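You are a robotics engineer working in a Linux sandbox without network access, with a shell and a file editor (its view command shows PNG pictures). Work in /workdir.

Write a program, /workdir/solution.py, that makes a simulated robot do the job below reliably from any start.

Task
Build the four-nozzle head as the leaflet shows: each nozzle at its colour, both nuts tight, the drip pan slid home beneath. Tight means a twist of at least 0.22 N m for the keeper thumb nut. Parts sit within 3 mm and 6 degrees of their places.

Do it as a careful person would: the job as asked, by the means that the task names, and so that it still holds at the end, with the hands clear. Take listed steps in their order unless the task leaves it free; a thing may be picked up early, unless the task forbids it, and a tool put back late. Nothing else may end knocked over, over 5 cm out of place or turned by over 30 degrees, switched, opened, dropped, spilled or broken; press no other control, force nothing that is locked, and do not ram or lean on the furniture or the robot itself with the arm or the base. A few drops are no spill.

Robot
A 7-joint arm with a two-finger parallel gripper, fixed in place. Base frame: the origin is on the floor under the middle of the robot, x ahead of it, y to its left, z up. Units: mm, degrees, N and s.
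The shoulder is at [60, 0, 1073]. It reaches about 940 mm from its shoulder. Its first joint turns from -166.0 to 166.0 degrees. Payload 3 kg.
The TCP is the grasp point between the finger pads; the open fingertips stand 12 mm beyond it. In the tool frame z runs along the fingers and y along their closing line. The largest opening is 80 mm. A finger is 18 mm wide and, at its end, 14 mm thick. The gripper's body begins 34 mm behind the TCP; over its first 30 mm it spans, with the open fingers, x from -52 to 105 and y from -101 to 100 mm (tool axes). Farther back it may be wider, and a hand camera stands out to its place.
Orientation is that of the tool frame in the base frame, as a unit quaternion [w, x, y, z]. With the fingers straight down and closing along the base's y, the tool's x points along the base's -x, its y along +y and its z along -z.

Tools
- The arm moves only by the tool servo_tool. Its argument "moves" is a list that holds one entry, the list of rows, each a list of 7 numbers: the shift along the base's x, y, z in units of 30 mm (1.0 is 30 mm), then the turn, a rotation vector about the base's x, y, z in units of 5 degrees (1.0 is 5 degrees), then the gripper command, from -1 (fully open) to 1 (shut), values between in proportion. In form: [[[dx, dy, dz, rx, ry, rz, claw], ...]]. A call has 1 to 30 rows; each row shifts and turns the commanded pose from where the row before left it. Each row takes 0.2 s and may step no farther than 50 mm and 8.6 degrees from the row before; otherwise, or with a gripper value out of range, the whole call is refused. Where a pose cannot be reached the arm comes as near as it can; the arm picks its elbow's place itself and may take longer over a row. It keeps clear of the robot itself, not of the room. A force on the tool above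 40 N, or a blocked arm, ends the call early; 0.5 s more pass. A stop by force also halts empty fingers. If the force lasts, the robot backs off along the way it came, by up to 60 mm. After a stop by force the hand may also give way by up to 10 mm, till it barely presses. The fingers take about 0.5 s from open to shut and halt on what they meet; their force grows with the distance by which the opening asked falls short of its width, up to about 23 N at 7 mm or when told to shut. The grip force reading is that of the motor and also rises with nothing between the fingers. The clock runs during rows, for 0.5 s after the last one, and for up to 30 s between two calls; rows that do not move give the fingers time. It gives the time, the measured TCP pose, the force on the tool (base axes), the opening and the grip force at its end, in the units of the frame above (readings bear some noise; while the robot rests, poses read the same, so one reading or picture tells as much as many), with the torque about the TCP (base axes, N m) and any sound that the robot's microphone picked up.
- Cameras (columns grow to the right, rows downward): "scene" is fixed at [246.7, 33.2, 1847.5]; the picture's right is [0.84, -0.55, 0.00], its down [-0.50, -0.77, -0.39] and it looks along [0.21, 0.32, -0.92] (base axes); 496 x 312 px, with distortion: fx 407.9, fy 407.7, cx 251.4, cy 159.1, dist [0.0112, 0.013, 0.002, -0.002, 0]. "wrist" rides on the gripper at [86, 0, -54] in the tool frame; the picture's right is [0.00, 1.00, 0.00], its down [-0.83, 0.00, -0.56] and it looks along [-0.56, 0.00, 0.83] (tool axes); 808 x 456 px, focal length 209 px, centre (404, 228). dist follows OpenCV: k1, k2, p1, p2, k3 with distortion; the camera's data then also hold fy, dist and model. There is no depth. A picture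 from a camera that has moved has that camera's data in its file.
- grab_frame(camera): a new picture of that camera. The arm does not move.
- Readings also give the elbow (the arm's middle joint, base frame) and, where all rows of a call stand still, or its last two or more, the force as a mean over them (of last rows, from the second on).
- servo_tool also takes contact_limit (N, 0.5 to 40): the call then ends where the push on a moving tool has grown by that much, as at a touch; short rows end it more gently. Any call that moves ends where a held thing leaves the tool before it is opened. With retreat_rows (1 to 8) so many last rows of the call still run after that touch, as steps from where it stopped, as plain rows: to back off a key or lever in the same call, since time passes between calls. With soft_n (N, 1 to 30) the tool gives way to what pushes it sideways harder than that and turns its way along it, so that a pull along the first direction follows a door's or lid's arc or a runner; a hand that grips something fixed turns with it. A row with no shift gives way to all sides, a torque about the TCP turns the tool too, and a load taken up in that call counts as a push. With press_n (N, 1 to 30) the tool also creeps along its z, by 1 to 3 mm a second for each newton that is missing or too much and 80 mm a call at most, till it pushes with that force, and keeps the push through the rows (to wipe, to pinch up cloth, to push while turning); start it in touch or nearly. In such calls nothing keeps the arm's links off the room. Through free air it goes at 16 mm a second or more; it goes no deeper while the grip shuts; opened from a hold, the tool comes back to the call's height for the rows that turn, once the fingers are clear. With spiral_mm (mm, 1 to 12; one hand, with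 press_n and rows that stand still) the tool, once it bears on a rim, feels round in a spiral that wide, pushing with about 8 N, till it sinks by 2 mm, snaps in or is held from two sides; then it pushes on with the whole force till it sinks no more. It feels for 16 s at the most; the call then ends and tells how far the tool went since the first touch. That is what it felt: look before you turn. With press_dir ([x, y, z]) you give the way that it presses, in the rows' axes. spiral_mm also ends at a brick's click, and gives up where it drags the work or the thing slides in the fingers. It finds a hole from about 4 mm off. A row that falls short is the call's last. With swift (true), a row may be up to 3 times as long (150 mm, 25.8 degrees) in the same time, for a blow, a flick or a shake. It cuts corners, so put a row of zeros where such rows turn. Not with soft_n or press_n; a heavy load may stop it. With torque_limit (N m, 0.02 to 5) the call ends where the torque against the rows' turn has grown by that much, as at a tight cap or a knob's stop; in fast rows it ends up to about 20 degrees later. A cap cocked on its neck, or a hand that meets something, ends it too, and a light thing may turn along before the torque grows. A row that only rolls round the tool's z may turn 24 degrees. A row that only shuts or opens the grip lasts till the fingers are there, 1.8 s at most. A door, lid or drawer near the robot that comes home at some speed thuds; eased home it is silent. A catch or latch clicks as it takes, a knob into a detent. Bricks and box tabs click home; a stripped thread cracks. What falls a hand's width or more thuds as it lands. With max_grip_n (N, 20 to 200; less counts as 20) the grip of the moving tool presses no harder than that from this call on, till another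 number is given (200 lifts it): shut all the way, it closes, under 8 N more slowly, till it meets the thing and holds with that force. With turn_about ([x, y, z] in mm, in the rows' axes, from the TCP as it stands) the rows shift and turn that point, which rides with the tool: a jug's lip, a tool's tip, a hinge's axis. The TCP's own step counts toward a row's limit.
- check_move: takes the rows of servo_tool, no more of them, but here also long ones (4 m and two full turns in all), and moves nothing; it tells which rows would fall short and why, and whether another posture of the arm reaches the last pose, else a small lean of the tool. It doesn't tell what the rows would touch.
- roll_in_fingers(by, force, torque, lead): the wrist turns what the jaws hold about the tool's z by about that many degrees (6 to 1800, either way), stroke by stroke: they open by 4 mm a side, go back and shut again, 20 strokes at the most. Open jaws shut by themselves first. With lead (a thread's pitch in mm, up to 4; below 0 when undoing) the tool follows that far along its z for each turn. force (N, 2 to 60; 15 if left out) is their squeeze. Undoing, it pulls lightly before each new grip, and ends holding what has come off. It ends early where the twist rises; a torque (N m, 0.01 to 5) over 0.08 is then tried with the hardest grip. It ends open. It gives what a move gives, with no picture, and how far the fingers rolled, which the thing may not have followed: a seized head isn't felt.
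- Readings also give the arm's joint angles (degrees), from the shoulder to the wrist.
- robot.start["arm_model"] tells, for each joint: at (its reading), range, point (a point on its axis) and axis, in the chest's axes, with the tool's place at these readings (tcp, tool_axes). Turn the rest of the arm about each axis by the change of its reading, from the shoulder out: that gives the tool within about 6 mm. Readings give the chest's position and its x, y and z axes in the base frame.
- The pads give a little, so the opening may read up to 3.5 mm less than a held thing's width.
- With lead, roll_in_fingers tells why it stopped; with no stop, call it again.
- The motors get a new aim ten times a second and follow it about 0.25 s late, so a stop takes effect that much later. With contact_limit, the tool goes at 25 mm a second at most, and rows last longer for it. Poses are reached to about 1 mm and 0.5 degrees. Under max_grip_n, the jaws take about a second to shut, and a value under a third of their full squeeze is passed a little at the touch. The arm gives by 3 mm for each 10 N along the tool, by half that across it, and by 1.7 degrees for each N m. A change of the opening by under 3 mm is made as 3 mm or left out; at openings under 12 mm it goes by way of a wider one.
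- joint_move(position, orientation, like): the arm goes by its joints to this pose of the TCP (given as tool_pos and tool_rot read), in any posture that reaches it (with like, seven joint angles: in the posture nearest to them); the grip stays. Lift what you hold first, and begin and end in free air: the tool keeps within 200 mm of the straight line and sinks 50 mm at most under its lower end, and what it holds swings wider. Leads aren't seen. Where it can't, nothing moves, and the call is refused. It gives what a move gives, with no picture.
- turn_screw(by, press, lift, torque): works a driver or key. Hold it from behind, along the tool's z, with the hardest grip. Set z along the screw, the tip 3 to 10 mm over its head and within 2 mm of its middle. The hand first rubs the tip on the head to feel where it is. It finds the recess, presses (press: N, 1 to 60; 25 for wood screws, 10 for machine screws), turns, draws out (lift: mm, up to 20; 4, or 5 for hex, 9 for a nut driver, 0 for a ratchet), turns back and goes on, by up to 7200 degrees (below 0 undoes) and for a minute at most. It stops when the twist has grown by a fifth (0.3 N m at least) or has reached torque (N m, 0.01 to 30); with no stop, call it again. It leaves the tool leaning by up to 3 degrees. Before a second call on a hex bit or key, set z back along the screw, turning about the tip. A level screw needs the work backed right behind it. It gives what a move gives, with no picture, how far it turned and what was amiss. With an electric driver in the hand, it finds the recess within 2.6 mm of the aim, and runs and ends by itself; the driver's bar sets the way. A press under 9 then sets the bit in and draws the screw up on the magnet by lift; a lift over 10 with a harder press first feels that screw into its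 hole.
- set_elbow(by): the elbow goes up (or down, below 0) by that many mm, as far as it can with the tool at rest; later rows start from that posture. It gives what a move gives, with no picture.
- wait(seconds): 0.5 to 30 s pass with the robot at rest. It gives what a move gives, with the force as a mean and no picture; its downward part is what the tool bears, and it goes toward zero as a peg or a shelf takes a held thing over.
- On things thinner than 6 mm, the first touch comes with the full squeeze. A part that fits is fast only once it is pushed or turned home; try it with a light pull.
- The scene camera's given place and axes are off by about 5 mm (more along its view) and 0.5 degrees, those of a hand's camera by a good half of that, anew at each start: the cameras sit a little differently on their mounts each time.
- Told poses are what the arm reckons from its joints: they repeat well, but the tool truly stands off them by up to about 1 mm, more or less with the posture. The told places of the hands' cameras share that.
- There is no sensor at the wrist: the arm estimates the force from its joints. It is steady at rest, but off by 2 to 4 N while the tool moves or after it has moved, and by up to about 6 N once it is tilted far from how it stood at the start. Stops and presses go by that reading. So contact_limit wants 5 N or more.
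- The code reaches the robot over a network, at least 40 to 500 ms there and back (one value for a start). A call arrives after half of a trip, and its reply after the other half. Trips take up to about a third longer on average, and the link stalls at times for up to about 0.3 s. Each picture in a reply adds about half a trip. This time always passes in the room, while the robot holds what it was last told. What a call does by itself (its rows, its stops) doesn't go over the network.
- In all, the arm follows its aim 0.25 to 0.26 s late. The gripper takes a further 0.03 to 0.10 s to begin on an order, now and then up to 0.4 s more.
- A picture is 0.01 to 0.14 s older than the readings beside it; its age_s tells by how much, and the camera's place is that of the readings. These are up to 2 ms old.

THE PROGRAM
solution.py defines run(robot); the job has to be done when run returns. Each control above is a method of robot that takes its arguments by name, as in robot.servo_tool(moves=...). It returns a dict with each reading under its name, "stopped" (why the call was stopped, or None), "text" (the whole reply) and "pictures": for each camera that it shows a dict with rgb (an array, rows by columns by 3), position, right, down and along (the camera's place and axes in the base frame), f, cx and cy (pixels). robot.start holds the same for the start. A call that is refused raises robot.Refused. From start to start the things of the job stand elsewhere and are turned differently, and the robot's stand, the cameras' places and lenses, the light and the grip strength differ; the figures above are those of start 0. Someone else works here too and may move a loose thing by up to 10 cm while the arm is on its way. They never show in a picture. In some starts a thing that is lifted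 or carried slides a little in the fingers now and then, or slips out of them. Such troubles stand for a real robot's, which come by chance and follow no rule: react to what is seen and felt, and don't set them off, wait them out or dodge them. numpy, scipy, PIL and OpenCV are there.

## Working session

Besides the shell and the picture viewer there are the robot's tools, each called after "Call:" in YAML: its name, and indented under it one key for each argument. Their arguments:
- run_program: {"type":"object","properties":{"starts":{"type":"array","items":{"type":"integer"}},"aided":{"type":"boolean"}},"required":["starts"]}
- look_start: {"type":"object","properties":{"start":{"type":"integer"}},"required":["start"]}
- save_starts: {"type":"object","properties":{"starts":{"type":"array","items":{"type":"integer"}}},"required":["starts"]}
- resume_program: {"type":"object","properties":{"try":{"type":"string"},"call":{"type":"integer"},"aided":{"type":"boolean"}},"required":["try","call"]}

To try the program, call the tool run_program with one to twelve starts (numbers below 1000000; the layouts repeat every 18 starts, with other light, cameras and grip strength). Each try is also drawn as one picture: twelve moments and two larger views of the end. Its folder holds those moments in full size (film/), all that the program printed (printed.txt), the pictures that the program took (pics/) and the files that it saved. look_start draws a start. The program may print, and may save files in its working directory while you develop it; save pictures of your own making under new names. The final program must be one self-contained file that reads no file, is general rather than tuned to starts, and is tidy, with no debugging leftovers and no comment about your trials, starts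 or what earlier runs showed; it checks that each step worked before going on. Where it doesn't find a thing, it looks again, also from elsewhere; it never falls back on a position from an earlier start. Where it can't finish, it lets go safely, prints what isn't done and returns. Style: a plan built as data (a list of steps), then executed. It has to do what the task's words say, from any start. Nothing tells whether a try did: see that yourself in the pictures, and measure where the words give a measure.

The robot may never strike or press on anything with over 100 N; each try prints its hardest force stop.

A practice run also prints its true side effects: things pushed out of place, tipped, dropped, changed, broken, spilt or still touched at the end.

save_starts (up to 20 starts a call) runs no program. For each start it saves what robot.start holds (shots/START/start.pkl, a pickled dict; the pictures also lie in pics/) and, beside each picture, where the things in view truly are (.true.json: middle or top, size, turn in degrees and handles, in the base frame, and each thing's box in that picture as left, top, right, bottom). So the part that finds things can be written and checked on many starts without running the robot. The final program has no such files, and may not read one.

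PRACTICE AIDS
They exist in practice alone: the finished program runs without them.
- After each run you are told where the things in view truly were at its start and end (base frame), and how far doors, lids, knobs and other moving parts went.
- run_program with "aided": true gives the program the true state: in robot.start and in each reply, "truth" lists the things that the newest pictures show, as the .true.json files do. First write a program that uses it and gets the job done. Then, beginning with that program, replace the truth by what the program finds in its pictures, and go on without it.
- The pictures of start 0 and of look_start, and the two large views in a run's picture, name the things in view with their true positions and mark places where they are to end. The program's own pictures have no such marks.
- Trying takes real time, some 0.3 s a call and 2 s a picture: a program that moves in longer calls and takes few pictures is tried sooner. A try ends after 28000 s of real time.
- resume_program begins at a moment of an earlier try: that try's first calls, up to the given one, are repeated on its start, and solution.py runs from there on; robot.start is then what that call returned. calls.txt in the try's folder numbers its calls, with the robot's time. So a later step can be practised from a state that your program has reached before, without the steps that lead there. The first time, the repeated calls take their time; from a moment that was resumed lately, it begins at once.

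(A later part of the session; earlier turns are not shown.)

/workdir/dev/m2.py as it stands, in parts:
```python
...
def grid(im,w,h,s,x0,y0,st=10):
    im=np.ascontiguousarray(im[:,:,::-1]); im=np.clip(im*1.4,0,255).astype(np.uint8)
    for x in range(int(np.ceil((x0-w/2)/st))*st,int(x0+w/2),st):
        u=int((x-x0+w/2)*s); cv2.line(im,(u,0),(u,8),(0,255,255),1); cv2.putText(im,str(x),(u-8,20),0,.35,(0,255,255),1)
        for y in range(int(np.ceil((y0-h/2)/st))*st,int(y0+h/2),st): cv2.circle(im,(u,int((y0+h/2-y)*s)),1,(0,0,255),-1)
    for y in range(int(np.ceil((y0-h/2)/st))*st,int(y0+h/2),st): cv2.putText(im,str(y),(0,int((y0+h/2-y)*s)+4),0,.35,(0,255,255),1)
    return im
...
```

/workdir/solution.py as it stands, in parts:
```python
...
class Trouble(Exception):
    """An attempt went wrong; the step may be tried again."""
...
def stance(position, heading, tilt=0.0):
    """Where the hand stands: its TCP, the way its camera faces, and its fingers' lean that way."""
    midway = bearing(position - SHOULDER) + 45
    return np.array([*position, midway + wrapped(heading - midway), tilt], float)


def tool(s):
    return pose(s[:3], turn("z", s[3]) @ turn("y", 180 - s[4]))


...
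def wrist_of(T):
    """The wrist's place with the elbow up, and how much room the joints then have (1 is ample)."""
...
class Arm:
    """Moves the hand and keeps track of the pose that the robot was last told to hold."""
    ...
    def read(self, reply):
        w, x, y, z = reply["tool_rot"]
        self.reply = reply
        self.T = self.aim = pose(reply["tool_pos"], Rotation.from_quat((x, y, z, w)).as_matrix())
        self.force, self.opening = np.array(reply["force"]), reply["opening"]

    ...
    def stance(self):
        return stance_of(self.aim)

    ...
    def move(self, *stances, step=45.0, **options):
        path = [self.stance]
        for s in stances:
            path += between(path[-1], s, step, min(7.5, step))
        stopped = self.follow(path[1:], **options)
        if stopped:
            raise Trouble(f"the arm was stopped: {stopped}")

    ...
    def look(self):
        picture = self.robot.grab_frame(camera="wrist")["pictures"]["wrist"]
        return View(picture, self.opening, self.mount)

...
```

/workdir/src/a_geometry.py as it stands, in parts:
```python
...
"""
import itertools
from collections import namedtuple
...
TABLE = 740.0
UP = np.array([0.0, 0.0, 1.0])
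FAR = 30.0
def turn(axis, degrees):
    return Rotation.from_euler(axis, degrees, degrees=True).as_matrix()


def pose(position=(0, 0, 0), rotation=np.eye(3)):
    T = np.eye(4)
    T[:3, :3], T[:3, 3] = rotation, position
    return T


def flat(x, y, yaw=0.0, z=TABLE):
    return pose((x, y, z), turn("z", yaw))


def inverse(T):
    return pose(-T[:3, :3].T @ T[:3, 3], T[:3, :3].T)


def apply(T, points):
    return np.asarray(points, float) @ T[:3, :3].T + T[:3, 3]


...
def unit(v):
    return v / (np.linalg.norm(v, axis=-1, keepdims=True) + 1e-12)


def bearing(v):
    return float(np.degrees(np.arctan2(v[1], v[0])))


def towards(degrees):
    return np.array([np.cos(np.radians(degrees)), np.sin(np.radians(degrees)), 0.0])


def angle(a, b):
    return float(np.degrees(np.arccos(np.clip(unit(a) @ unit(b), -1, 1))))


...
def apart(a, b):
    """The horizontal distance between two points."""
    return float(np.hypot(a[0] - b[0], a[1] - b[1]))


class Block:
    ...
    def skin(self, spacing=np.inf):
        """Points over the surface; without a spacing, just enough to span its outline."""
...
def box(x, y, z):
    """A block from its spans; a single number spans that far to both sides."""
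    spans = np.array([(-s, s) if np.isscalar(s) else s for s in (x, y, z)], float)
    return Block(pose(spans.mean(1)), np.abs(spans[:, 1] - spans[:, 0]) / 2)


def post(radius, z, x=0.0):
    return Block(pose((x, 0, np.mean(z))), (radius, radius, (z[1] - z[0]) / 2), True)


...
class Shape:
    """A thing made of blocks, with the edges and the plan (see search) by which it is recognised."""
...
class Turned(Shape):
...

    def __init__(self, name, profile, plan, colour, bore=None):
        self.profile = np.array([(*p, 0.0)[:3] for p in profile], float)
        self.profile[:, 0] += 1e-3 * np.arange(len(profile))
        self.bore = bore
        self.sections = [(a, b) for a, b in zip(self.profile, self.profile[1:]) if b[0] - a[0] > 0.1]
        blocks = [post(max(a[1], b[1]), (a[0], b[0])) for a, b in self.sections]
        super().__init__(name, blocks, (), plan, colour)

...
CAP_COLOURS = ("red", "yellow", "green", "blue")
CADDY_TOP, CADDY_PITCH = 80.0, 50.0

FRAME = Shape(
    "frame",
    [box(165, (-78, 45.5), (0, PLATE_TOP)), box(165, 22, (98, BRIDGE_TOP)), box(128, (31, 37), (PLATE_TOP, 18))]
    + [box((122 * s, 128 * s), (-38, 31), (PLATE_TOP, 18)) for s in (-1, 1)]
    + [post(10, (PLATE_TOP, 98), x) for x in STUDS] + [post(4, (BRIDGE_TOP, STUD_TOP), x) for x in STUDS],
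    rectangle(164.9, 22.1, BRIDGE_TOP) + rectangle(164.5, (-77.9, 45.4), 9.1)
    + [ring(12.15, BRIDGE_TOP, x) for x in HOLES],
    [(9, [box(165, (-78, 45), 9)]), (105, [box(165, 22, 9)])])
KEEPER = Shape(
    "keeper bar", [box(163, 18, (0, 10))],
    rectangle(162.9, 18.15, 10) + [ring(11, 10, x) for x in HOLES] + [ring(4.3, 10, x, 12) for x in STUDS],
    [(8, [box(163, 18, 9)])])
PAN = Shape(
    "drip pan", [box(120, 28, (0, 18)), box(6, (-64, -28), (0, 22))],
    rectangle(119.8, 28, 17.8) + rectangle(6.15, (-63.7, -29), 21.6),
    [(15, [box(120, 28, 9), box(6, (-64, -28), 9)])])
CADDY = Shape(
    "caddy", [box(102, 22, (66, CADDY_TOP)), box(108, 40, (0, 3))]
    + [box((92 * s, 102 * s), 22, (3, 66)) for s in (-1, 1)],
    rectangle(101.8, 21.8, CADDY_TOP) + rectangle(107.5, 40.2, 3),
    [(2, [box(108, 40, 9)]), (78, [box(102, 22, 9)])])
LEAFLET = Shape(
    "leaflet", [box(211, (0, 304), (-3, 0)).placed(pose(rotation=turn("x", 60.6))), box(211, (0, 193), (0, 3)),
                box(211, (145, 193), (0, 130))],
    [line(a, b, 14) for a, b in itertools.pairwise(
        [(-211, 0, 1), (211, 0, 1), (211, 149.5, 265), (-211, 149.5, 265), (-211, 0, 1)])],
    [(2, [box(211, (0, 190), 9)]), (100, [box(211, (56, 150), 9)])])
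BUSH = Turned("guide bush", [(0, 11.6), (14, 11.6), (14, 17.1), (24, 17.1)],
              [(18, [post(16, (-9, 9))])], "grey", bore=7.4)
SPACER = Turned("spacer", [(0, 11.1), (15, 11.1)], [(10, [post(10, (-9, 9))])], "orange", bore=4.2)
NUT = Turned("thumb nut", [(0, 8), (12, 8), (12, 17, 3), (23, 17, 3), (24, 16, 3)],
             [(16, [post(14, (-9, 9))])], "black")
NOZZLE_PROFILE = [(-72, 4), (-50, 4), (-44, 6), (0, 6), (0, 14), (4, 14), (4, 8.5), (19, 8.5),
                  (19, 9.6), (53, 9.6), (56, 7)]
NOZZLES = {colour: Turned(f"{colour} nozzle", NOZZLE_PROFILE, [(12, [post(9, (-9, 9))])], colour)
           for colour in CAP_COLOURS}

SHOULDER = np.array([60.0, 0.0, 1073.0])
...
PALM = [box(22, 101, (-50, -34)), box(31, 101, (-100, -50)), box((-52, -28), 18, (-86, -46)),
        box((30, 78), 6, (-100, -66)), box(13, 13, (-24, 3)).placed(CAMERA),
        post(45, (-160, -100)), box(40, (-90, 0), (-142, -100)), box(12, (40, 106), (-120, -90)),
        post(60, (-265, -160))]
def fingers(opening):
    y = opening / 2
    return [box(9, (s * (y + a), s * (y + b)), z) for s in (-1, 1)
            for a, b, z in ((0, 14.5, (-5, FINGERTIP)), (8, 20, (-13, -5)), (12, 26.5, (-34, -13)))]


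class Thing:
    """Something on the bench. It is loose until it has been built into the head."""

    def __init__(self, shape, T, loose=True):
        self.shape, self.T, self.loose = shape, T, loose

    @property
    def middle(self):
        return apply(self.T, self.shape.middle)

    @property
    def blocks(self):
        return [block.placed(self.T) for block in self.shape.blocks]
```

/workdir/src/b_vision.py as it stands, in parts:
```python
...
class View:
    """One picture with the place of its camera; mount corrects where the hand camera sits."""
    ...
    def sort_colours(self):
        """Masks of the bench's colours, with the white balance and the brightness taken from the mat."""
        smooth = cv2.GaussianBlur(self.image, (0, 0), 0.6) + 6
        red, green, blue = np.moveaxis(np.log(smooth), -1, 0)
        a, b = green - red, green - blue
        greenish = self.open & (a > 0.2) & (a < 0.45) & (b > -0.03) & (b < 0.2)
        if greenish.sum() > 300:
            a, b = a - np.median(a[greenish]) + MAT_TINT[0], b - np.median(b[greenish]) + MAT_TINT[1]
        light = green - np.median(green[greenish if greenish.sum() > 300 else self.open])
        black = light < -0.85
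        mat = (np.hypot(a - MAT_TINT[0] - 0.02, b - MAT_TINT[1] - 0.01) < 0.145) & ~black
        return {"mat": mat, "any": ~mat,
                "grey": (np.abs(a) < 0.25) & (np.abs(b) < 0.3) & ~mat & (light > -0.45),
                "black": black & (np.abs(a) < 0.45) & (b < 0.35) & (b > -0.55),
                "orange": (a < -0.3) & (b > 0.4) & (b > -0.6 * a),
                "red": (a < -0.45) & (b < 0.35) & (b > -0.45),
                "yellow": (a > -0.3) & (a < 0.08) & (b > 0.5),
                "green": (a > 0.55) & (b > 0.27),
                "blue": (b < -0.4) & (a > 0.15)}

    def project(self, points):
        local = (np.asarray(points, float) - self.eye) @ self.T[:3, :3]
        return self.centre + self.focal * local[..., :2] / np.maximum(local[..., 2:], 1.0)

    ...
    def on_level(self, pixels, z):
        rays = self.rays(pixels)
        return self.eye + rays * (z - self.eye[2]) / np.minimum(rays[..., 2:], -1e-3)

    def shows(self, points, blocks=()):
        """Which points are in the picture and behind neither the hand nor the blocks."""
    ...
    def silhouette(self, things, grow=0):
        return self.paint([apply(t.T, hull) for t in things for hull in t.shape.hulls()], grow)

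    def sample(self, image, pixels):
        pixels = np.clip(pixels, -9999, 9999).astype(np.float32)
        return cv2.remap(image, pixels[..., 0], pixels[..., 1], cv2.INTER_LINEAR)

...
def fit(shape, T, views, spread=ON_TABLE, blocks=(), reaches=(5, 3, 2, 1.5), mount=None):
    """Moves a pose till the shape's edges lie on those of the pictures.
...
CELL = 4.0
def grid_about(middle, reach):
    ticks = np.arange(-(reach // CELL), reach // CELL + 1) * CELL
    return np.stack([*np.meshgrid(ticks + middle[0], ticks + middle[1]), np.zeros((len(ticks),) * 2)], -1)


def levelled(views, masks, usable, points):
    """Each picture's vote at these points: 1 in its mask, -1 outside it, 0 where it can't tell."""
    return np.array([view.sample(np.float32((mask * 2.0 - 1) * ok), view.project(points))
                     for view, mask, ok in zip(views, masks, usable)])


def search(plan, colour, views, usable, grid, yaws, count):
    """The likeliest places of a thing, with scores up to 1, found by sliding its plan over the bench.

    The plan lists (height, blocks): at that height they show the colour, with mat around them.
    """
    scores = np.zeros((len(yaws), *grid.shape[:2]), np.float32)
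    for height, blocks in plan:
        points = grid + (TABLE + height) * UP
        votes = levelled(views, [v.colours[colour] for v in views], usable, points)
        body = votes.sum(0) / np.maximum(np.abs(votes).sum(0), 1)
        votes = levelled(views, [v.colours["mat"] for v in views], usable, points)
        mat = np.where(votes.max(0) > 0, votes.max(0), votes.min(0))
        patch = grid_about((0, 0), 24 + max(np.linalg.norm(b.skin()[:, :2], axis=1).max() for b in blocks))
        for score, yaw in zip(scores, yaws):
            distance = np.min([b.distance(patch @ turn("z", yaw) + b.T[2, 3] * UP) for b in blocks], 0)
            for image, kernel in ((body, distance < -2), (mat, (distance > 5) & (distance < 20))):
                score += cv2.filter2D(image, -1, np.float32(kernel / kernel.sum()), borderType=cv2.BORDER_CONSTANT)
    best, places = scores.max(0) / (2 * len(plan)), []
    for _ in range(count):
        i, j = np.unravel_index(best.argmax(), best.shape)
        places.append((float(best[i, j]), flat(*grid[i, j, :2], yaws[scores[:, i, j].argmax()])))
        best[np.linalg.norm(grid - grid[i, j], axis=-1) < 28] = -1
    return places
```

View /workdir/tmp/a.png

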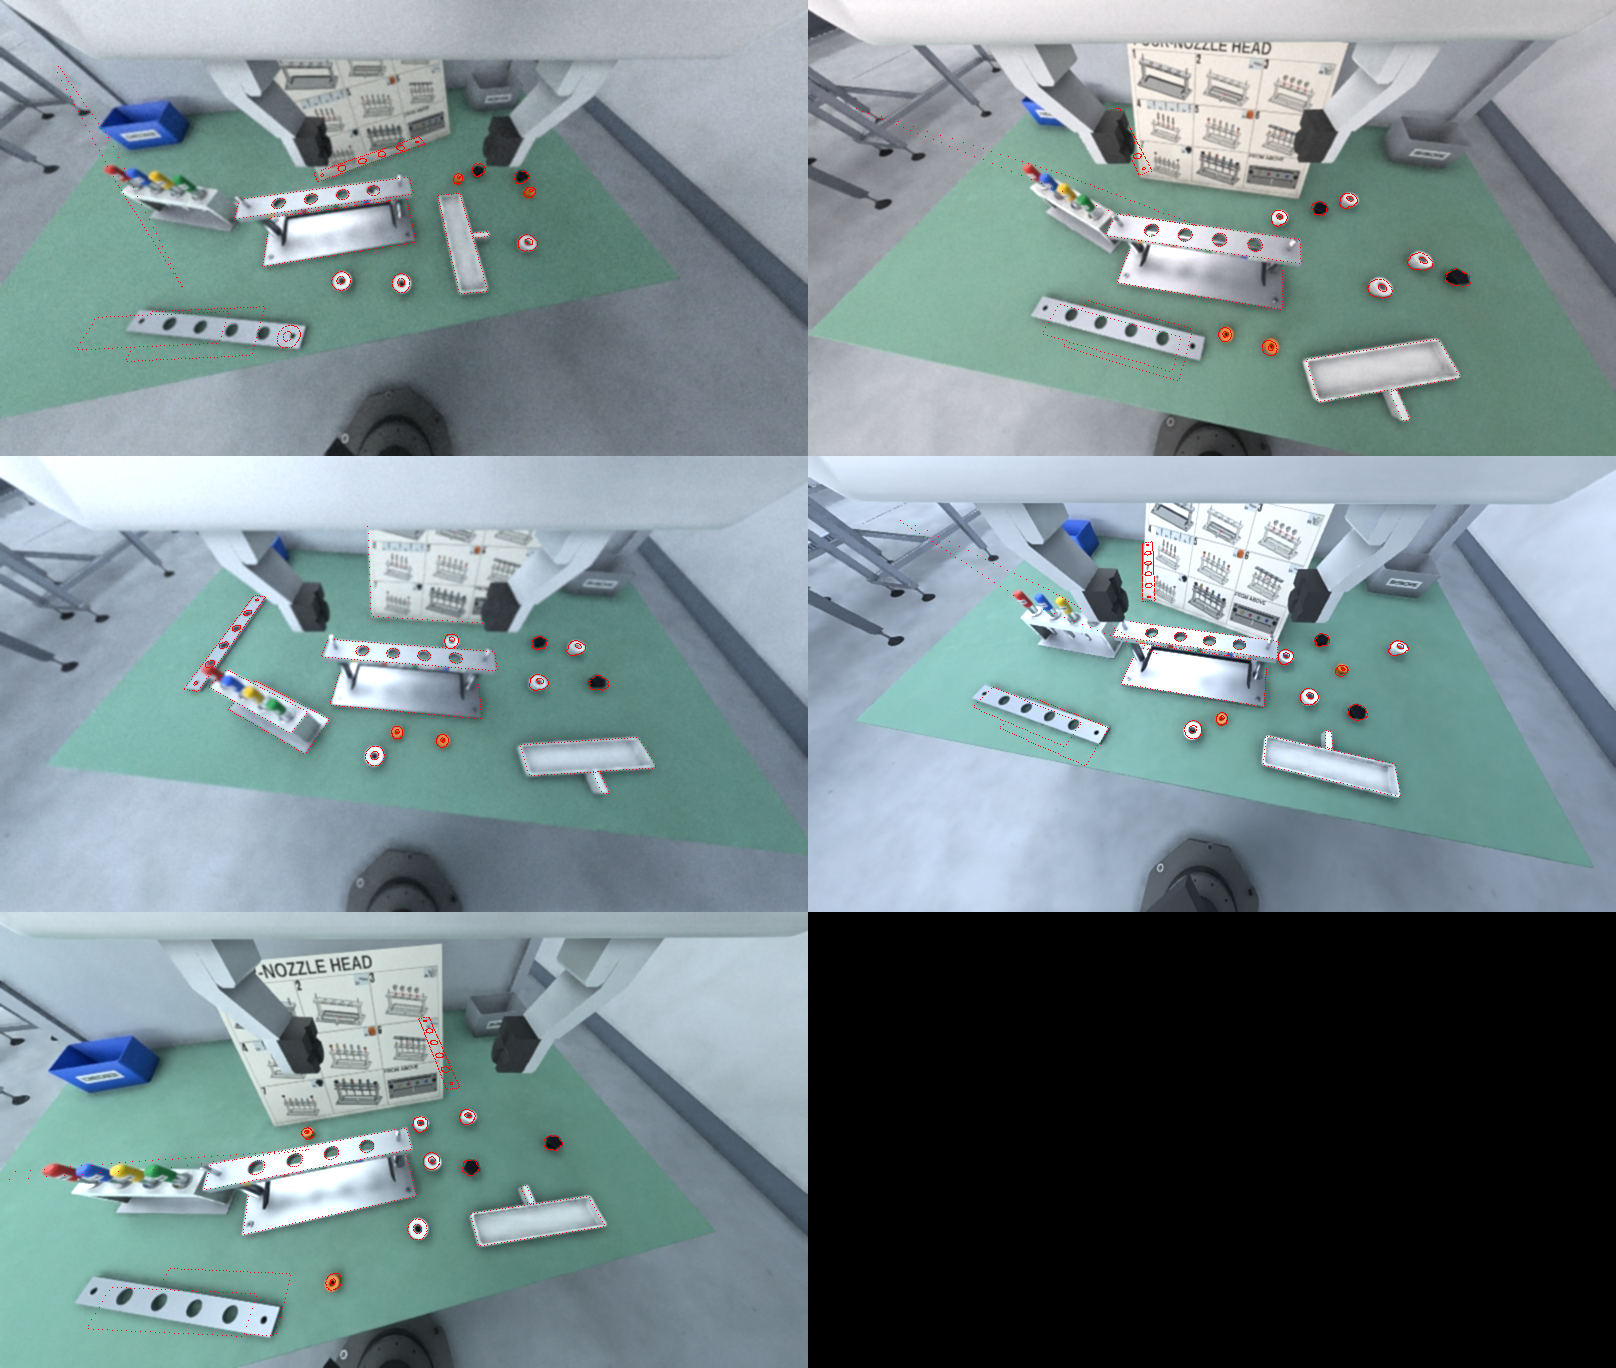

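```bash
cd /workdir; python3 - <<'EOF'
s=open('src/a_geometry.py').read()
s=s.replace('''    [(9, [box(165, (-78, 45), 9)]), (105, [box(165, 22, 9)])])''','''    [(9, "any", [box(165, (-78, 45), 9)]), (105, "any", [box(165, 22, 9)])])''')
s=s.replace('''[(8, [box(163, 18, 9)])]''','''[(8, "any", [box(163, 18, 9)])]''')
s=s.replace('''[(15, [box(120''','''[(15, "any", [box(120''')
s=s.replace('''    [(2, [box(108, 40, 9)]), (78, [box(102, 22, 9)])])''','''    [(2, "any", [box(108, 40, 9)]), (78, "any", [box(102, 22, 9)]),
     (125, "cap", [post(9, (-9, 9), x) for x in SLOTS])])''')
s=s.replace('''    [(2, [box(211, (0, 190), 9)]), (100, [box(211, (56, 150), 9)])])''','''    [(2, "any", [box(211, (0, 190), 9)]), (130, "any", [box(211, (73, 150), 9)])])''')
s=s.replace('''[(18, [post(16, (-9, 9))])], "grey", bore=7.4)''','''(18, 16), "grey", bore=7.4)''').replace('''(24, 17.1)],
              (18''','''(24, 17.1)], (18''')
s=s.replace('''[(10, [post(10, (-9, 9))])], "orange"''','''(10, 10), "orange"''')
s=s.replace('''(24, 16, 3)],
             [(16, [post(14, (-9, 9))])], "black")''','''(24, 16, 3)], (16, 14), "black")''')
s=s.replace('''[(12, [post(9, (-9, 9))])], colour)
           for colour''','''(12, 9), colour) for colour''')
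s=s.replace('''name, profile, plan, colour, bore=None''','''name, profile, disc, colour, bore=None''')
s=s.replace('''super().__init__(name, blocks, (), plan, colour)''','''super().__init__(name, blocks, (), [(disc[0], colour, [post(disc[1], (-9, 9))])], colour)''')
s=s.replace('''CADDY_TOP, CADDY_PITCH = 80.0, 50.0''','''CADDY_TOP, SLOTS = 80.0, (-75.0, -25.0, 25.0, 75.0)''')
s=s.replace('''class Thing:
''','''@functools.cache
def hand_shape(opening):
    return Shape("hand", PALM + fingers(opening))


class Thing:
''').replace("import itertools","import functools\nimport itertools")
open('src/a_geometry.py','w').write(s)

s=open('src/b_vision.py').read()
s=s.replace('''        return {"mat": mat, "any": ~mat,
                "grey": (np.abs(a) < 0.25) & (np.abs(b) < 0.3) & ~mat & (light > -0.45),
                "black": black & (np.abs(a) < 0.45) & (b < 0.35) & (b > -0.55),
                "orange": (a < -0.3) & (b > 0.4) & (b > -0.6 * a),
                "red": (a < -0.45) & (b < 0.35) & (b > -0.45),
                "yellow": (a > -0.3) & (a < 0.08) & (b > 0.5),
                "green": (a > 0.55) & (b > 0.27),
                "blue": (b < -0.4) & (a > 0.15)}
''','''        caps = {"red": (a < -0.45) & (b < 0.35) & (b > -0.45), "yellow": (a > -0.3) & (a < 0.08) & (b > 0.5),
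                "green": (a > 0.55) & (b > 0.27), "blue": (b < -0.4) & (a > 0.15)}
        return {**caps, "cap": np.any(list(caps.values()), 0), "mat": mat, "any": ~mat,
                "grey": (np.abs(a) < 0.25) & (np.abs(b) < 0.3) & ~mat & (light > -0.45),
                "black": black & (np.abs(a) < 0.45) & (b < 0.35) & (b > -0.55),
                "orange": (a < -0.3) & (b > 0.4) & (b > -0.6 * a)}
''')
a=s.index('def search(')
s=s[:a]+'''def search(plan, views, usable, grid, allowed, yaws, count):
    """The likeliest places of a thing, with scores up to 1, found by sliding its plan over the bench.

    The plan lists (height, colour, blocks): at that height they show that colour, with mat around.
    """
    scores = np.zeros((len(yaws), *grid.shape[:2]), np.float32)
    for height, colour, blocks in plan:
        points = grid + (TABLE + height) * UP
        votes = levelled(views, [v.colours[colour] for v in views], usable, points)
        body = np.where(allowed, votes.sum(0) / np.maximum(np.abs(votes).sum(0), 1), np.float32(-0.5))
        votes = levelled(views, [v.colours["mat"] for v in views], usable, points)
        mat = np.where(votes.max(0) > 0, votes.max(0), votes.min(0))
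        patch = grid_about((0, 0), 24 + max(np.linalg.norm(b.skin()[:, :2], axis=1).max() for b in blocks))
        for score, yaw in zip(scores, yaws):
            distance = np.min([b.distance(patch @ turn("z", yaw)) for b in blocks], 0)
            for image, kernel, weight in ((body, distance < -2, 0.65), (mat, abs(distance - 12) < 7, 0.35)):
                score += cv2.filter2D(image, -1, np.float32(kernel * weight / kernel.sum()),
                                      borderType=cv2.BORDER_CONSTANT)
    best, places = scores.max(0) / len(plan), []
    for _ in range(count):
        i, j = np.unravel_index(best.argmax(), best.shape)
        places.append((float(best[i, j]), flat(*grid[i, j, :2], yaws[scores[:, i, j].argmax()])))
        best[np.linalg.norm(grid - grid[i, j], axis=-1) < 28] = -1
    return places


'''
open('src/b_vision.py','w').write(s)
EOF
cat > src/d_bench.py <<'EOF'
# ---------------------------------------------------------------- the bench

STOCK = {FRAME: 1, PAN: 1, KEEPER: 1, CADDY: 1, LEAFLET: 1, **{n: 1 for n in NOZZLES.values()},
         BUSH: 4, SPACER: 2, NUT: 2}
WRIST = Shape("wrist", [post(62, (-62, 62))])


class Bench:
    """What stands where, as last seen."""

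    def __init__(self):
        self.things, self.grid, self.inland = [], None, None

    def all(self, shape):
        return [thing for thing in self.things if thing.shape is shape]

    def loose(self, shape):
        return [thing for thing in self.all(shape) if thing.loose]

    def others(self, *things):
        return [thing for thing in self.things if thing not in things]

    def blocks(self, *but):
        return [block for thing in self.others(*but) for block in thing.blocks]

    def outline(self, views):
        """Maps the table top, as each cell's distance from its edge."""
        points = np.vstack([view.on_level(np.argwhere(cv2.erode(
            np.uint8(view.colours["mat"] & view.open), np.ones((9, 9))))[::7, ::-1], TABLE) for view in views])
        points = points[np.linalg.norm(points - SHOULDER, axis=1) < 1400]
        if len(points) < 200:
            raise Trouble("the bench's mat is not in sight")
        middle = (points.min(0) + points.max(0)) / 2
        self.grid = grid_about(middle, 780)
        top = np.zeros(self.grid.shape[:2], np.uint8)
        cv2.fillConvexPoly(top, cv2.convexHull(np.int32((points - self.grid[0, 0])[:, :2] / CELL)), 1)
        self.inland = CELL * (cv2.distanceTransform(top, cv2.DIST_L2, 3) - cv2.distanceTransform(1 - top, cv2.DIST_L2, 3))

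    def from_edge(self, points):
        cells = np.clip(np.int32(np.round((points - self.grid[0, 0])[..., :2] / CELL)), 0, len(self.grid) - 1)
        return self.inland[cells[..., 1], cells[..., 0]]

    def take_stock(self, views, shapes=STOCK):
        """Looks in the pictures for whatever is not accounted for."""
        for shape in shapes:
            if shape in NOZZLES.values():
                self.find_in_caddy(shape, views)
            wanted = STOCK[shape] - len(self.all(shape))
            if wanted:
                self.find(shape, wanted, views)

    def find(self, shape, wanted, views):
        usable = [view.open & ~view.silhouette(self.things, 2) for view in views]
        yaws = [0] if isinstance(shape, Turned) else np.arange(0, 360 if shape in (FRAME, PAN) else 180, 5)
        if shape is LEAFLET and self.all(FRAME):
            yaws = bearing(self.all(FRAME)[0].T[:3, 0]) + np.arange(-40, 41, 4)
        found = []
        for score, T in search(shape.plan, views, usable, self.grid, self.inland > -20, yaws, wanted + 3):
            if score > 0.3 and (shape is LEAFLET or apart(T[:3, 3], SHOULDER) < 960):
                result = fit(shape, T, views, blocks=self.blocks(), reaches=(8, 5, 3, 2))
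                found.append((score + 0.4 * result.support, result.T))
                note("found", shape.name, round(score, 2), round(result.support, 2), result.T)
        found.sort(key=lambda entry: -entry[0])
        self.things += [Thing(shape, T, shape not in (FRAME, LEAFLET)) for worth, T in found[:wanted] if worth > 0.65]

    def find_in_caddy(self, shape, views):
        for caddy, x in itertools.product(self.all(CADDY), SLOTS):
            T = caddy.T @ pose((x, 0, CADDY_TOP))
            cap = apply(T, [(0, 0, z) for z in (46, 49, 52)])
            votes = np.concatenate([view.sample(np.float32(view.colours[shape.colour]), view.project(cap)[None])[0]
                                    [view.shows(cap)] for view in views])
            if not self.all(shape) and len(votes) and votes.mean() > 0.4:
                self.things.append(Thing(shape, T))

    def gap(self, shape, T, but=()):
        """The least distance between a shape at this pose and the things on the bench, up to FAR."""
        least = FAR
        for thing in self.others(*but):
            to_shape = inverse(T) @ thing.T
            spans = np.linalg.norm(shape.high - shape.low) + np.linalg.norm(thing.shape.high - thing.shape.low)
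            if np.linalg.norm(apply(to_shape, thing.shape.middle) - shape.middle) < spans / 2 + FAR:
                least = min(least, shape.gap(apply(to_shape, thing.shape.skin)),
                            thing.shape.gap(apply(inverse(to_shape), shape.skin)))
        return least

    def clearance(self, s, opening, but=()):
        """How far the hand at this stance is from everything; far below zero if out of reach."""
        T = tool(s)
        wrist, room = wrist_of(T)
        if room < 0:
            return -FAR
        hand = hand_shape(round(opening))
        return min(self.gap(hand, T, but), self.gap(WRIST, pose(wrist), but),
                   apply(T, hand.skin)[:, 2].min() - TABLE)


EOF
cat > dev/harness.py <<'EOF'


# ================================================================ development harness
import pickle, time
np.set_printoptions(suppress=True, precision=2, linewidth=170)
LOG = open("log.txt", "w")
def note(*items):
    def show(x):
        if isinstance(x, np.ndarray) and x.shape == (4, 4):
            return f"{x[:3,3].round(2)} yaw {bearing(x[:3,0]):.2f} lean {angle(x[:3,2],UP):.2f}"
        if isinstance(x, (float, np.floating)): return f"{x:.2f}"
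        return str(x)
    print(*map(show, items), file=LOG, flush=True)
class Spy:
    def __init__(self, robot):
        self.robot, self.start, self.Refused, self.n, self.pics, self.opening = robot, robot.start, robot.Refused, 0, 0, robot.start["opening"]
        self.truth = None
    def __getattr__(self, name):
        def call(**kw):
            self.n += 1
            try:
                r = getattr(self.robot, name)(**kw)
            except self.robot.Refused as e:
                note(f"  #{self.n} {name} REFUSED", e); raise
            self.truth = r.get("truth", self.truth)
            if name == "grab_frame":
                pic = r["pictures"][kw["camera"]]
                pickle.dump((kw["camera"], pic, self.opening, r.get("truth")), open(f"v{self.n:03d}.pkl", "wb"))
                note(f"  #{self.n} picture", kw["camera"])
            elif name != "check_move":
                self.opening = r["opening"]
                known = ('t','tool_pos','tool_rot','force','wrist_torque','opening','grip_force','joint angles','elbow','chest position','chest axes',"joints allow a turn about the tool's z of",'truth')
                extra = [l for l in r["text"].split("\n") if l.split(":")[0] not in known and not l.startswith("mean f")]
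                opts = {k: v for k, v in kw.items() if k != "moves"}
                note(f"  #{self.n}", name if name != "servo_tool" else f"{len(kw['moves'][0])}r", opts or "", "t", r["t"], r["tool_pos"], "F", r["force"], "o", r["opening"], r["grip_force"], "j", np.round(r["joint angles"]).astype(int)[[2,3,4,5,6]], *extra)
            return r
        return call
EOF
cat > dev/e9.py <<'EOF'
def run(robot):
    robot=Spy(robot); arm=Arm(robot); bench=Bench()
    v=View(robot.start['pictures']['scene'])
    pts=v.on_level(np.argwhere(v.colours['mat'])[::7,::-1],TABLE)
    pts=pts[np.hypot(pts[:,0]-60,pts[:,1])<850]
    mid=bearing(unit(pts[:,:2]-SHOULDER[:2]).mean(0))
    def polar(r,a,z): return (SHOULDER+r*towards(a))*(1,1,0)+z*UP
    s=arm.stance; s[2]=1110; arm.move(s)
    V=[]
    for da in (18,-18):
        arm.move(stance(polar(450,mid+da,1110),mid+da,-8)); V.append(arm.look())
    bench.outline(V); bench.take_stock(V,[FRAME])
    F=bench.things[0].T; az=bearing(F[:3,3]-SHOULDER); r=min(apart(F[:3,3],SHOULDER)+30,680)
    for da,dh in ((-8,-70),(8,70)):
        arm.move(stance(polar(r,az+da,1090),az+dh,-15)); V.append(arm.look())
    t=time.process_time(); bench.things=[]; bench.take_stock(V); note('time',time.process_time()-t)
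    F=bench.things[0].T; yaw=bearing(F[:3,1]); C=[]
    for (x,y,z),dh,t in (((60,0,200),70,-10),((0,10,180),0,0),((-60,0,200),-70,-10),((0,20,250),0,-25)):
        s=stance(apply(F,(x,y,z)),yaw+dh,t); note('clear',bench.clearance(s,80)); 
        if bench.clearance(s,80)>10: arm.move(s); C.append(arm.look())
    f=fit(FRAME,F,V+C,spread=(10,10,1,0,0,5),mount=arm.mount,reaches=(10,6,4,3,2,1.5,1.5))
    note(f.T,f.support,arm.mount[:3,3],Rotation.from_matrix(arm.mount[:3,:3]).as_rotvec(degrees=True))
    for t in bench.things: note(t.shape.name,t.T)
EOF
cat src/*.py dev/harness.py dev/e9.py > solution.py
```

```text
(no output)
```

Call:
run_program:
  starts: [0,1,7]
  aided: true

```text
start 0: the program ran to its end; ended at 31 s after 17 calls; force stops 0; side effects: none; picture: runs/011_start0/film.png
truly, at the start (base frame, mm): drip pan middle [602.0, 200.0, 751.0], turned 40.0 degrees; guide bush middle [658.0, 88.0, 752.0], turned -140.0 degrees; yellow trial nozzle middle [305.0, 759.0, 812.0], turned -65.0 degrees; guide bush middle [366.0, 363.0, 752.0], turned 90.0 degrees; red trial nozzle middle [263.0, 850.0, 812.0], turned -65.0 degrees; guide bush middle [429.0, 262.0, 752.0], turned -101.0 degrees; green trial nozzle middle [326.0, 714.0, 812.0], turned -65.0 degrees; guide bush middle [575.0, 457.0, 752.0], turned -26.0 degrees; blue trial nozzle middle [284.0, 805.0, 812.0], turned -65.0 degrees; keeper bar middle [169.0, 498.0, 745.0], turned -60.0 degrees; orange spacer middle [747.0, 300.0, 748.0], turned -65.0 degrees; orange spacer middle [810.0, 128.0, 748.0], turned -105.0 degrees; keeper thumb nut middle [798.0, 268.0, 752.0], turned -14.0 degrees; keeper thumb nut middle [849.0, 163.0, 752.0], turned -136.0 degrees
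truly, at the end (base frame, mm): drip pan middle [602.0, 200.0, 751.0], turned 40.0 degrees; guide bush middle [658.0, 88.0, 752.0], turned -140.0 degrees; yellow trial nozzle middle [305.0, 759.0, 812.0], turned -65.0 degrees; guide bush middle [366.0, 363.0, 752.0], turned 90.0 degrees; red trial nozzle middle [263.0, 850.0, 812.0], turned -65.0 degrees; guide bush middle [429.0, 262.0, 752.0], turned -101.0 degrees; green trial nozzle middle [326.0, 714.0, 812.0], turned -65.0 degrees; guide bush middle [575.0, 457.0, 752.0], turned -26.0 degrees; blue trial nozzle middle [284.0, 805.0, 812.0], turned -65.0 degrees; keeper bar middle [169.0, 498.0, 745.0], turned -60.0 degrees; orange spacer middle [747.0, 300.0, 748.0], turned -65.0 degrees; orange spacer middle [810.0, 128.0, 748.0], turned -105.0 degrees; keeper thumb nut middle [798.0, 268.0, 752.0], turned -14.0 degrees; keeper thumb nut middle [849.0, 163.0, 752.0], turned -136.0 degrees; leaflet middle [767.0, 594.0, 873.0], turned -27.0 degrees; nozzle caddy middle [295.0, 782.0, 780.0], turned -65.0 degrees

start 1: the program ran to its end; ended at 38 s after 17 calls; force stops 0; side effects: none; picture: runs/011_start1/film.png
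truly, at the start (base frame, mm): drip pan middle [398.0, -227.0, 751.0], turned -73.0 degrees; guide bush middle [762.0, -224.0, 752.0], turned 75.0 degrees; yellow trial nozzle middle [609.0, 368.0, 812.0], turned -111.0 degrees; guide bush middle [625.0, -344.0, 752.0], turned -15.0 degrees; red trial nozzle middle [645.0, 461.0, 812.0], turned -111.0 degrees; guide bush middle [683.0, -56.0, 752.0], turned -130.0 degrees; green trial nozzle middle [591.0, 321.0, 812.0], turned -111.0 degrees; guide bush middle [553.0, -250.0, 752.0], turned 24.0 degrees; blue trial nozzle middle [627.0, 415.0, 812.0], turned -111.0 degrees; keeper bar middle [405.0, 236.0, 745.0], turned -93.0 degrees; orange spacer middle [424.0, 35.0, 748.0], turned -170.0 degrees; orange spacer middle [419.0, -44.0, 748.0], turned 89.0 degrees; keeper thumb nut middle [726.0, -152.0, 752.0], turned -164.0 degrees; keeper thumb nut middle [598.0, -406.0, 752.0], turned 170.0 degrees
truly, at the end (base frame, mm): drip pan middle [398.0, -227.0, 751.0], turned -73.0 degrees; guide bush middle [762.0, -224.0, 752.0], turned 75.0 degrees; yellow trial nozzle middle [609.0, 368.0, 812.0], turned -111.0 degrees; guide bush middle [625.0, -344.0, 752.0], turned -15.0 degrees; red trial nozzle middle [645.0, 461.0, 812.0], turned -111.0 degrees; guide bush middle [683.0, -56.0, 752.0], turned -130.0 degrees; green trial nozzle middle [591.0, 321.0, 812.0], turned -111.0 degrees; guide bush middle [553.0, -250.0, 752.0], turned 24.0 degrees; blue trial nozzle middle [627.0, 415.0, 812.0], turned -111.0 degrees; keeper bar middle [405.0, 236.0, 745.0], turned -93.0 degrees; orange spacer middle [424.0, 35.0, 748.0], turned -170.0 degrees; orange spacer middle [419.0, -44.0, 748.0], turned 89.0 degrees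; keeper thumb nut middle [726.0, -152.0, 752.0], turned -164.0 degrees; keeper thumb nut middle [598.0, -406.0, 752.0], turned 170.0 degrees; leaflet middle [857.0, 102.0, 873.0], turned -91.0 degrees; nozzle caddy middle [618.0, 391.0, 780.0], turned -111.0 degrees

start 7: the program ran to its end; ended at 31 s after 17 calls; force stops 0; side effects: none; picture: runs/011_start7/film.png
truly, at the start (base frame, mm): drip pan middle [504.0, -310.0, 751.0], turned -81.0 degrees; guide bush middle [795.0, -368.0, 752.0], turned 149.0 degrees; yellow trial nozzle middle [541.0, 304.0, 812.0], turned -111.0 degrees; guide bush middle [480.0, 98.0, 752.0], turned -18.0 degrees; red trial nozzle middle [576.0, 397.0, 812.0], turned -111.0 degrees; guide bush middle [678.0, -248.0, 752.0], turned 157.0 degrees; green trial nozzle middle [523.0, 257.0, 812.0], turned -111.0 degrees; guide bush middle [779.0, -52.0, 752.0], turned 80.0 degrees; blue trial nozzle middle [558.0, 351.0, 812.0], turned -111.0 degrees; keeper bar middle [749.0, 541.0, 745.0], turned 177.0 degrees; orange spacer middle [525.0, -34.0, 748.0], turned 46.0 degrees; orange spacer middle [531.0, 61.0, 748.0], turned -126.0 degrees; keeper thumb nut middle [807.0, -281.0, 752.0], turned 6.0 degrees; keeper thumb nut middle [696.0, -387.0, 752.0], turned 16.0 degrees; nozzle caddy middle [549.0, 327.0, 780.0], turned -111.0 degrees
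truly, at the end (base frame, mm): drip pan middle [504.0, -310.0, 751.0], turned -81.0 degrees; guide bush middle [795.0, -368.0, 752.0], turned 149.0 degrees; yellow trial nozzle middle [541.0, 304.0, 812.0], turned -111.0 degrees; guide bush middle [480.0, 98.0, 752.0], turned -18.0 degrees; red trial nozzle middle [576.0, 397.0, 812.0], turned -111.0 degrees; guide bush middle [678.0, -248.0, 752.0], turned 157.0 degrees; green trial nozzle middle [523.0, 257.0, 812.0], turned -111.0 degrees; guide bush middle [779.0, -52.0, 752.0], turned 80.0 degrees; blue trial nozzle middle [558.0, 351.0, 812.0], turned -111.0 degrees; keeper bar middle [749.0, 541.0, 745.0], turned 177.0 degrees; orange spacer middle [525.0, -34.0, 748.0], turned 46.0 degrees; orange spacer middle [531.0, 61.0, 748.0], turned -126.0 degrees; keeper thumb nut middle [807.0, -281.0, 752.0], turned 6.0 degrees; keeper thumb nut middle [696.0, -387.0, 752.0], turned 16.0 degrees; leaflet middle [966.0, -33.0, 873.0], turned -89.0 degrees; nozzle caddy middle [549.0, 327.0, 780.0], turned -111.0 degrees
```

```bash
cd /workdir; grep -v "^  #" runs/011_start0/log.txt; for i in 1 7; do grep -v "^  #" runs/011_start$i/log.txt | sed -n '/^time/,$p'; done
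```

```text
found frame 0.75 0.55 [466.85 461.54 739.69] yaw -44.95 lean 0.00
found frame 0.61 0.38 [449.27 478.9  739.8 ] yaw -44.83 lean 0.00
found frame 0.60 0.36 [486.26 442.11 739.82] yaw -44.85 lean 0.00
found frame 0.58 0.34 [444.18 438.76 739.94] yaw 135.01 lean 0.00
found frame 0.89 0.48 [467.34 462.97 738.94] yaw -45.00 lean 0.00
found frame 0.77 0.26 [444.06 439.51 739.75] yaw 134.95 lean 0.00
found frame 0.77 0.29 [442.66 487.66 739.3 ] yaw -44.97 lean 0.00
found frame 0.74 0.29 [482.66 447.62 739.38] yaw -45.01 lean 0.00
found drip pan 1.00 0.61 [589.89 211.94 739.87] yaw 40.29 lean 0.00
found drip pan 0.77 0.39 [566.27 191.9  739.98] yaw -139.69 lean 0.00
found drip pan 0.77 0.27 [283.65 780.88 739.97] yaw 110.13 lean 0.00
found drip pan 0.75 0.40 [608.33 227.61 739.96] yaw -139.57 lean 0.00
found keeper bar 0.95 0.48 [173.93 493.5  739.6 ] yaw 119.53 lean 0.00
found keeper bar 0.83 0.28 [163.11 512.91 739.85] yaw 119.55 lean 0.00
found keeper bar 0.78 0.27 [183.92 476.31 739.82] yaw 119.54 lean 0.00
found keeper bar 0.71 0.36 [144.27 546.1  739.77] yaw 119.56 lean 0.00
found caddy 0.74 0.69 [295.91 781.21 739.7 ] yaw 114.07 lean 0.00
found caddy 0.63 0.52 [272.41 833.54 739.82] yaw 114.51 lean 0.00
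found caddy 0.55 0.49 [315.04 738.51 739.78] yaw 113.96 lean 0.00
found caddy 0.45 0.39 [248.99 886.46 739.91] yaw 113.85 lean 0.00
found leaflet 0.55 0.54 [723.32 502.81 739.95] yaw -27.57 lean 0.00
found leaflet 0.49 0.53 [719.05 504.81 740.02] yaw -27.55 lean 0.00
found leaflet 0.48 0.22 [722.53 483.94 739.97] yaw -21.15 lean 0.00
found leaflet 0.48 0.24 [722.51 522.43 740.  ] yaw -32.94 lean 0.00
found guide bush 0.98 0.56 [656.56  88.33 739.97] yaw 0.92 lean 0.00
found guide bush 0.93 0.54 [430.43 261.51 739.98] yaw 0.29 lean 0.00
found guide bush 0.90 0.50 [367.65 360.25 740.01] yaw 0.15 lean 0.00
found guide bush 0.79 0.44 [573.65 459.85 739.98] yaw 1.27 lean 0.00
found guide bush 0.58 0.04 [902.06 -90.01 740.01] yaw 0.00 lean 0.00
found guide bush 0.58 0.11 [991.     0.62 740.01] yaw 0.00 lean 0.00
found spacer 0.93 0.63 [744.35 298.28 739.93] yaw -0.27 lean 0.00
found spacer 0.90 0.64 [806.32 128.24 739.91] yaw -0.40 lean 0.00
found thumb nut 1.00 0.50 [844.58 163.27 739.96] yaw -0.13 lean 0.00
found thumb nut 0.99 0.50 [793.91 266.05 739.97] yaw 12.55 lean 0.00
found thumb nut 0.34 0.30 [732.61 295.56 739.97] yaw -18.37 lean 0.00
found thumb nut 0.32 0.23 [797.7  129.96 740.01] yaw 10.64 lean 0.00
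time 7.88
clear 30.00
clear 30.00
clear 30.00
clear 30.00
[466.24 466.09 739.9 ] yaw -45.11 lean 0.00 0.89 [ 2.43 -1.85 -6.  ] [-0.25 -0.05  0.12]
frame [467.34 462.97 738.94] yaw -45.00 lean 0.00
drip pan [589.89 211.94 739.87] yaw 40.29 lean 0.00
keeper bar [173.93 493.5  739.6 ] yaw 119.53 lean 0.00
caddy [295.91 781.21 739.7 ] yaw 114.07 lean 0.00
leaflet [723.32 502.81 739.95] yaw -27.57 lean 0.00
red nozzle [265.32 849.68 819.7 ] yaw 114.07 lean 0.00
yellow nozzle [306.11 758.38 819.7 ] yaw 114.07 lean 0.00
green nozzle [326.51 712.73 819.7 ] yaw 114.07 lean 0.00
blue nozzle [285.71 804.03 819.7 ] yaw 114.07 lean 0.00
guide bush [656.56  88.33 739.97] yaw 0.92 lean 0.00
guide bush [430.43 261.51 739.98] yaw 0.29 lean 0.00
guide bush [367.65 360.25 740.01] yaw 0.15 lean 0.00
guide bush [573.65 459.85 739.98] yaw 1.27 lean 0.00
spacer [744.35 298.28 739.93] yaw -0.27 lean 0.00
spacer [806.32 128.24 739.91] yaw -0.40 lean 0.00
thumb nut [844.58 163.27 739.96] yaw -0.13 lean 0.00
thumb nut [793.91 266.05 739.97] yaw 12.55 lean 0.00
time 7.83
clear 30.00
clear 30.00
clear 30.00
clear 30.00
[559.99 100.33 740.19] yaw -90.00 lean 0.00 0.93 [ 0.87 -1.05  0.08] [-0.07  0.35  0.3 ]
frame [557.71  97.14 740.56] yaw -89.68 lean 0.00
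drip pan [ 415.15 -226.74  740.09] yaw -73.21 lean 0.00
keeper bar [407.08 232.6  739.85] yaw 86.62 lean 0.00
caddy [616.91 388.15 739.97] yaw 68.93 lean 0.00
leaflet [767.69  98.74 739.95] yaw -90.60 lean 0.00
red nozzle [643.87 458.14 819.97] yaw 68.93 lean 0.00
yellow nozzle [607.93 364.82 819.97] yaw 68.93 lean 0.00
green nozzle [589.95 318.16 819.97] yaw 68.93 lean 0.00
blue nozzle [625.9  411.48 819.97] yaw 68.93 lean 0.00
guide bush [ 763.44 -227.99  740.04] yaw 0.07 lean 0.00
guide bush [686.92 -58.5  740.01] yaw -1.39 lean 0.00
guide bush [ 625.8  -349.52  740.02] yaw 0.16 lean 0.00
guide bush [ 557.28 -255.5   740.04] yaw 0.87 lean 0.00
spacer [419.56 -48.38 740.06] yaw 0.18 lean 0.00
spacer [424.95  31.67 740.04] yaw 0.26 lean 0.00
thumb nut [ 727.52 -154.71  739.99] yaw 0.41 lean 0.00
thumb nut [ 603.37 -413.93  740.03] yaw 3.94 lean 0.00
time 7.83
clear 30.00
clear 30.00
clear 30.00
clear 30.00
[659.9   50.17 739.42] yaw -89.99 lean 0.00 0.92 [ 0.48  2.72 -4.78] [-0.32  0.26 -0.04]
frame [655.78  48.54 739.19] yaw -90.47 lean 0.00
drip pan [ 517.05 -304.59  740.02] yaw -80.93 lean 0.00
keeper bar [743.95 527.34 739.64] yaw 177.32 lean 0.00
caddy [546.34 321.8  739.8 ] yaw 69.06 lean 0.00
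leaflet [861.94 -37.04 739.78] yaw -88.47 lean 0.00
red nozzle [573.14 391.84 819.8 ] yaw 69.06 lean 0.00
yellow nozzle [537.41 298.45 819.8 ] yaw 69.06 lean 0.00
green nozzle [519.54 251.75 819.8 ] yaw 69.06 lean 0.00
blue nozzle [555.27 345.15 819.8 ] yaw 69.06 lean 0.00
guide bush [ 671.76 -247.62  739.89] yaw 2.53 lean 0.00
guide bush [ 787.16 -366.9   739.91] yaw -0.04 lean 0.00
guide bush [778.76 -54.87 740.01] yaw -0.23 lean 0.00
guide bush [476.48  95.5  739.99] yaw 0.30 lean 0.00
spacer [527.02  57.86 739.94] yaw 1.28 lean 0.00
spacer [520.84 -36.06 739.98] yaw 0.50 lean 0.00
thumb nut [ 798.87 -279.1   739.99] yaw 10.20 lean 0.00
thumb nut [ 688.29 -382.95  739.97] yaw -3.76 lean 0.00
```

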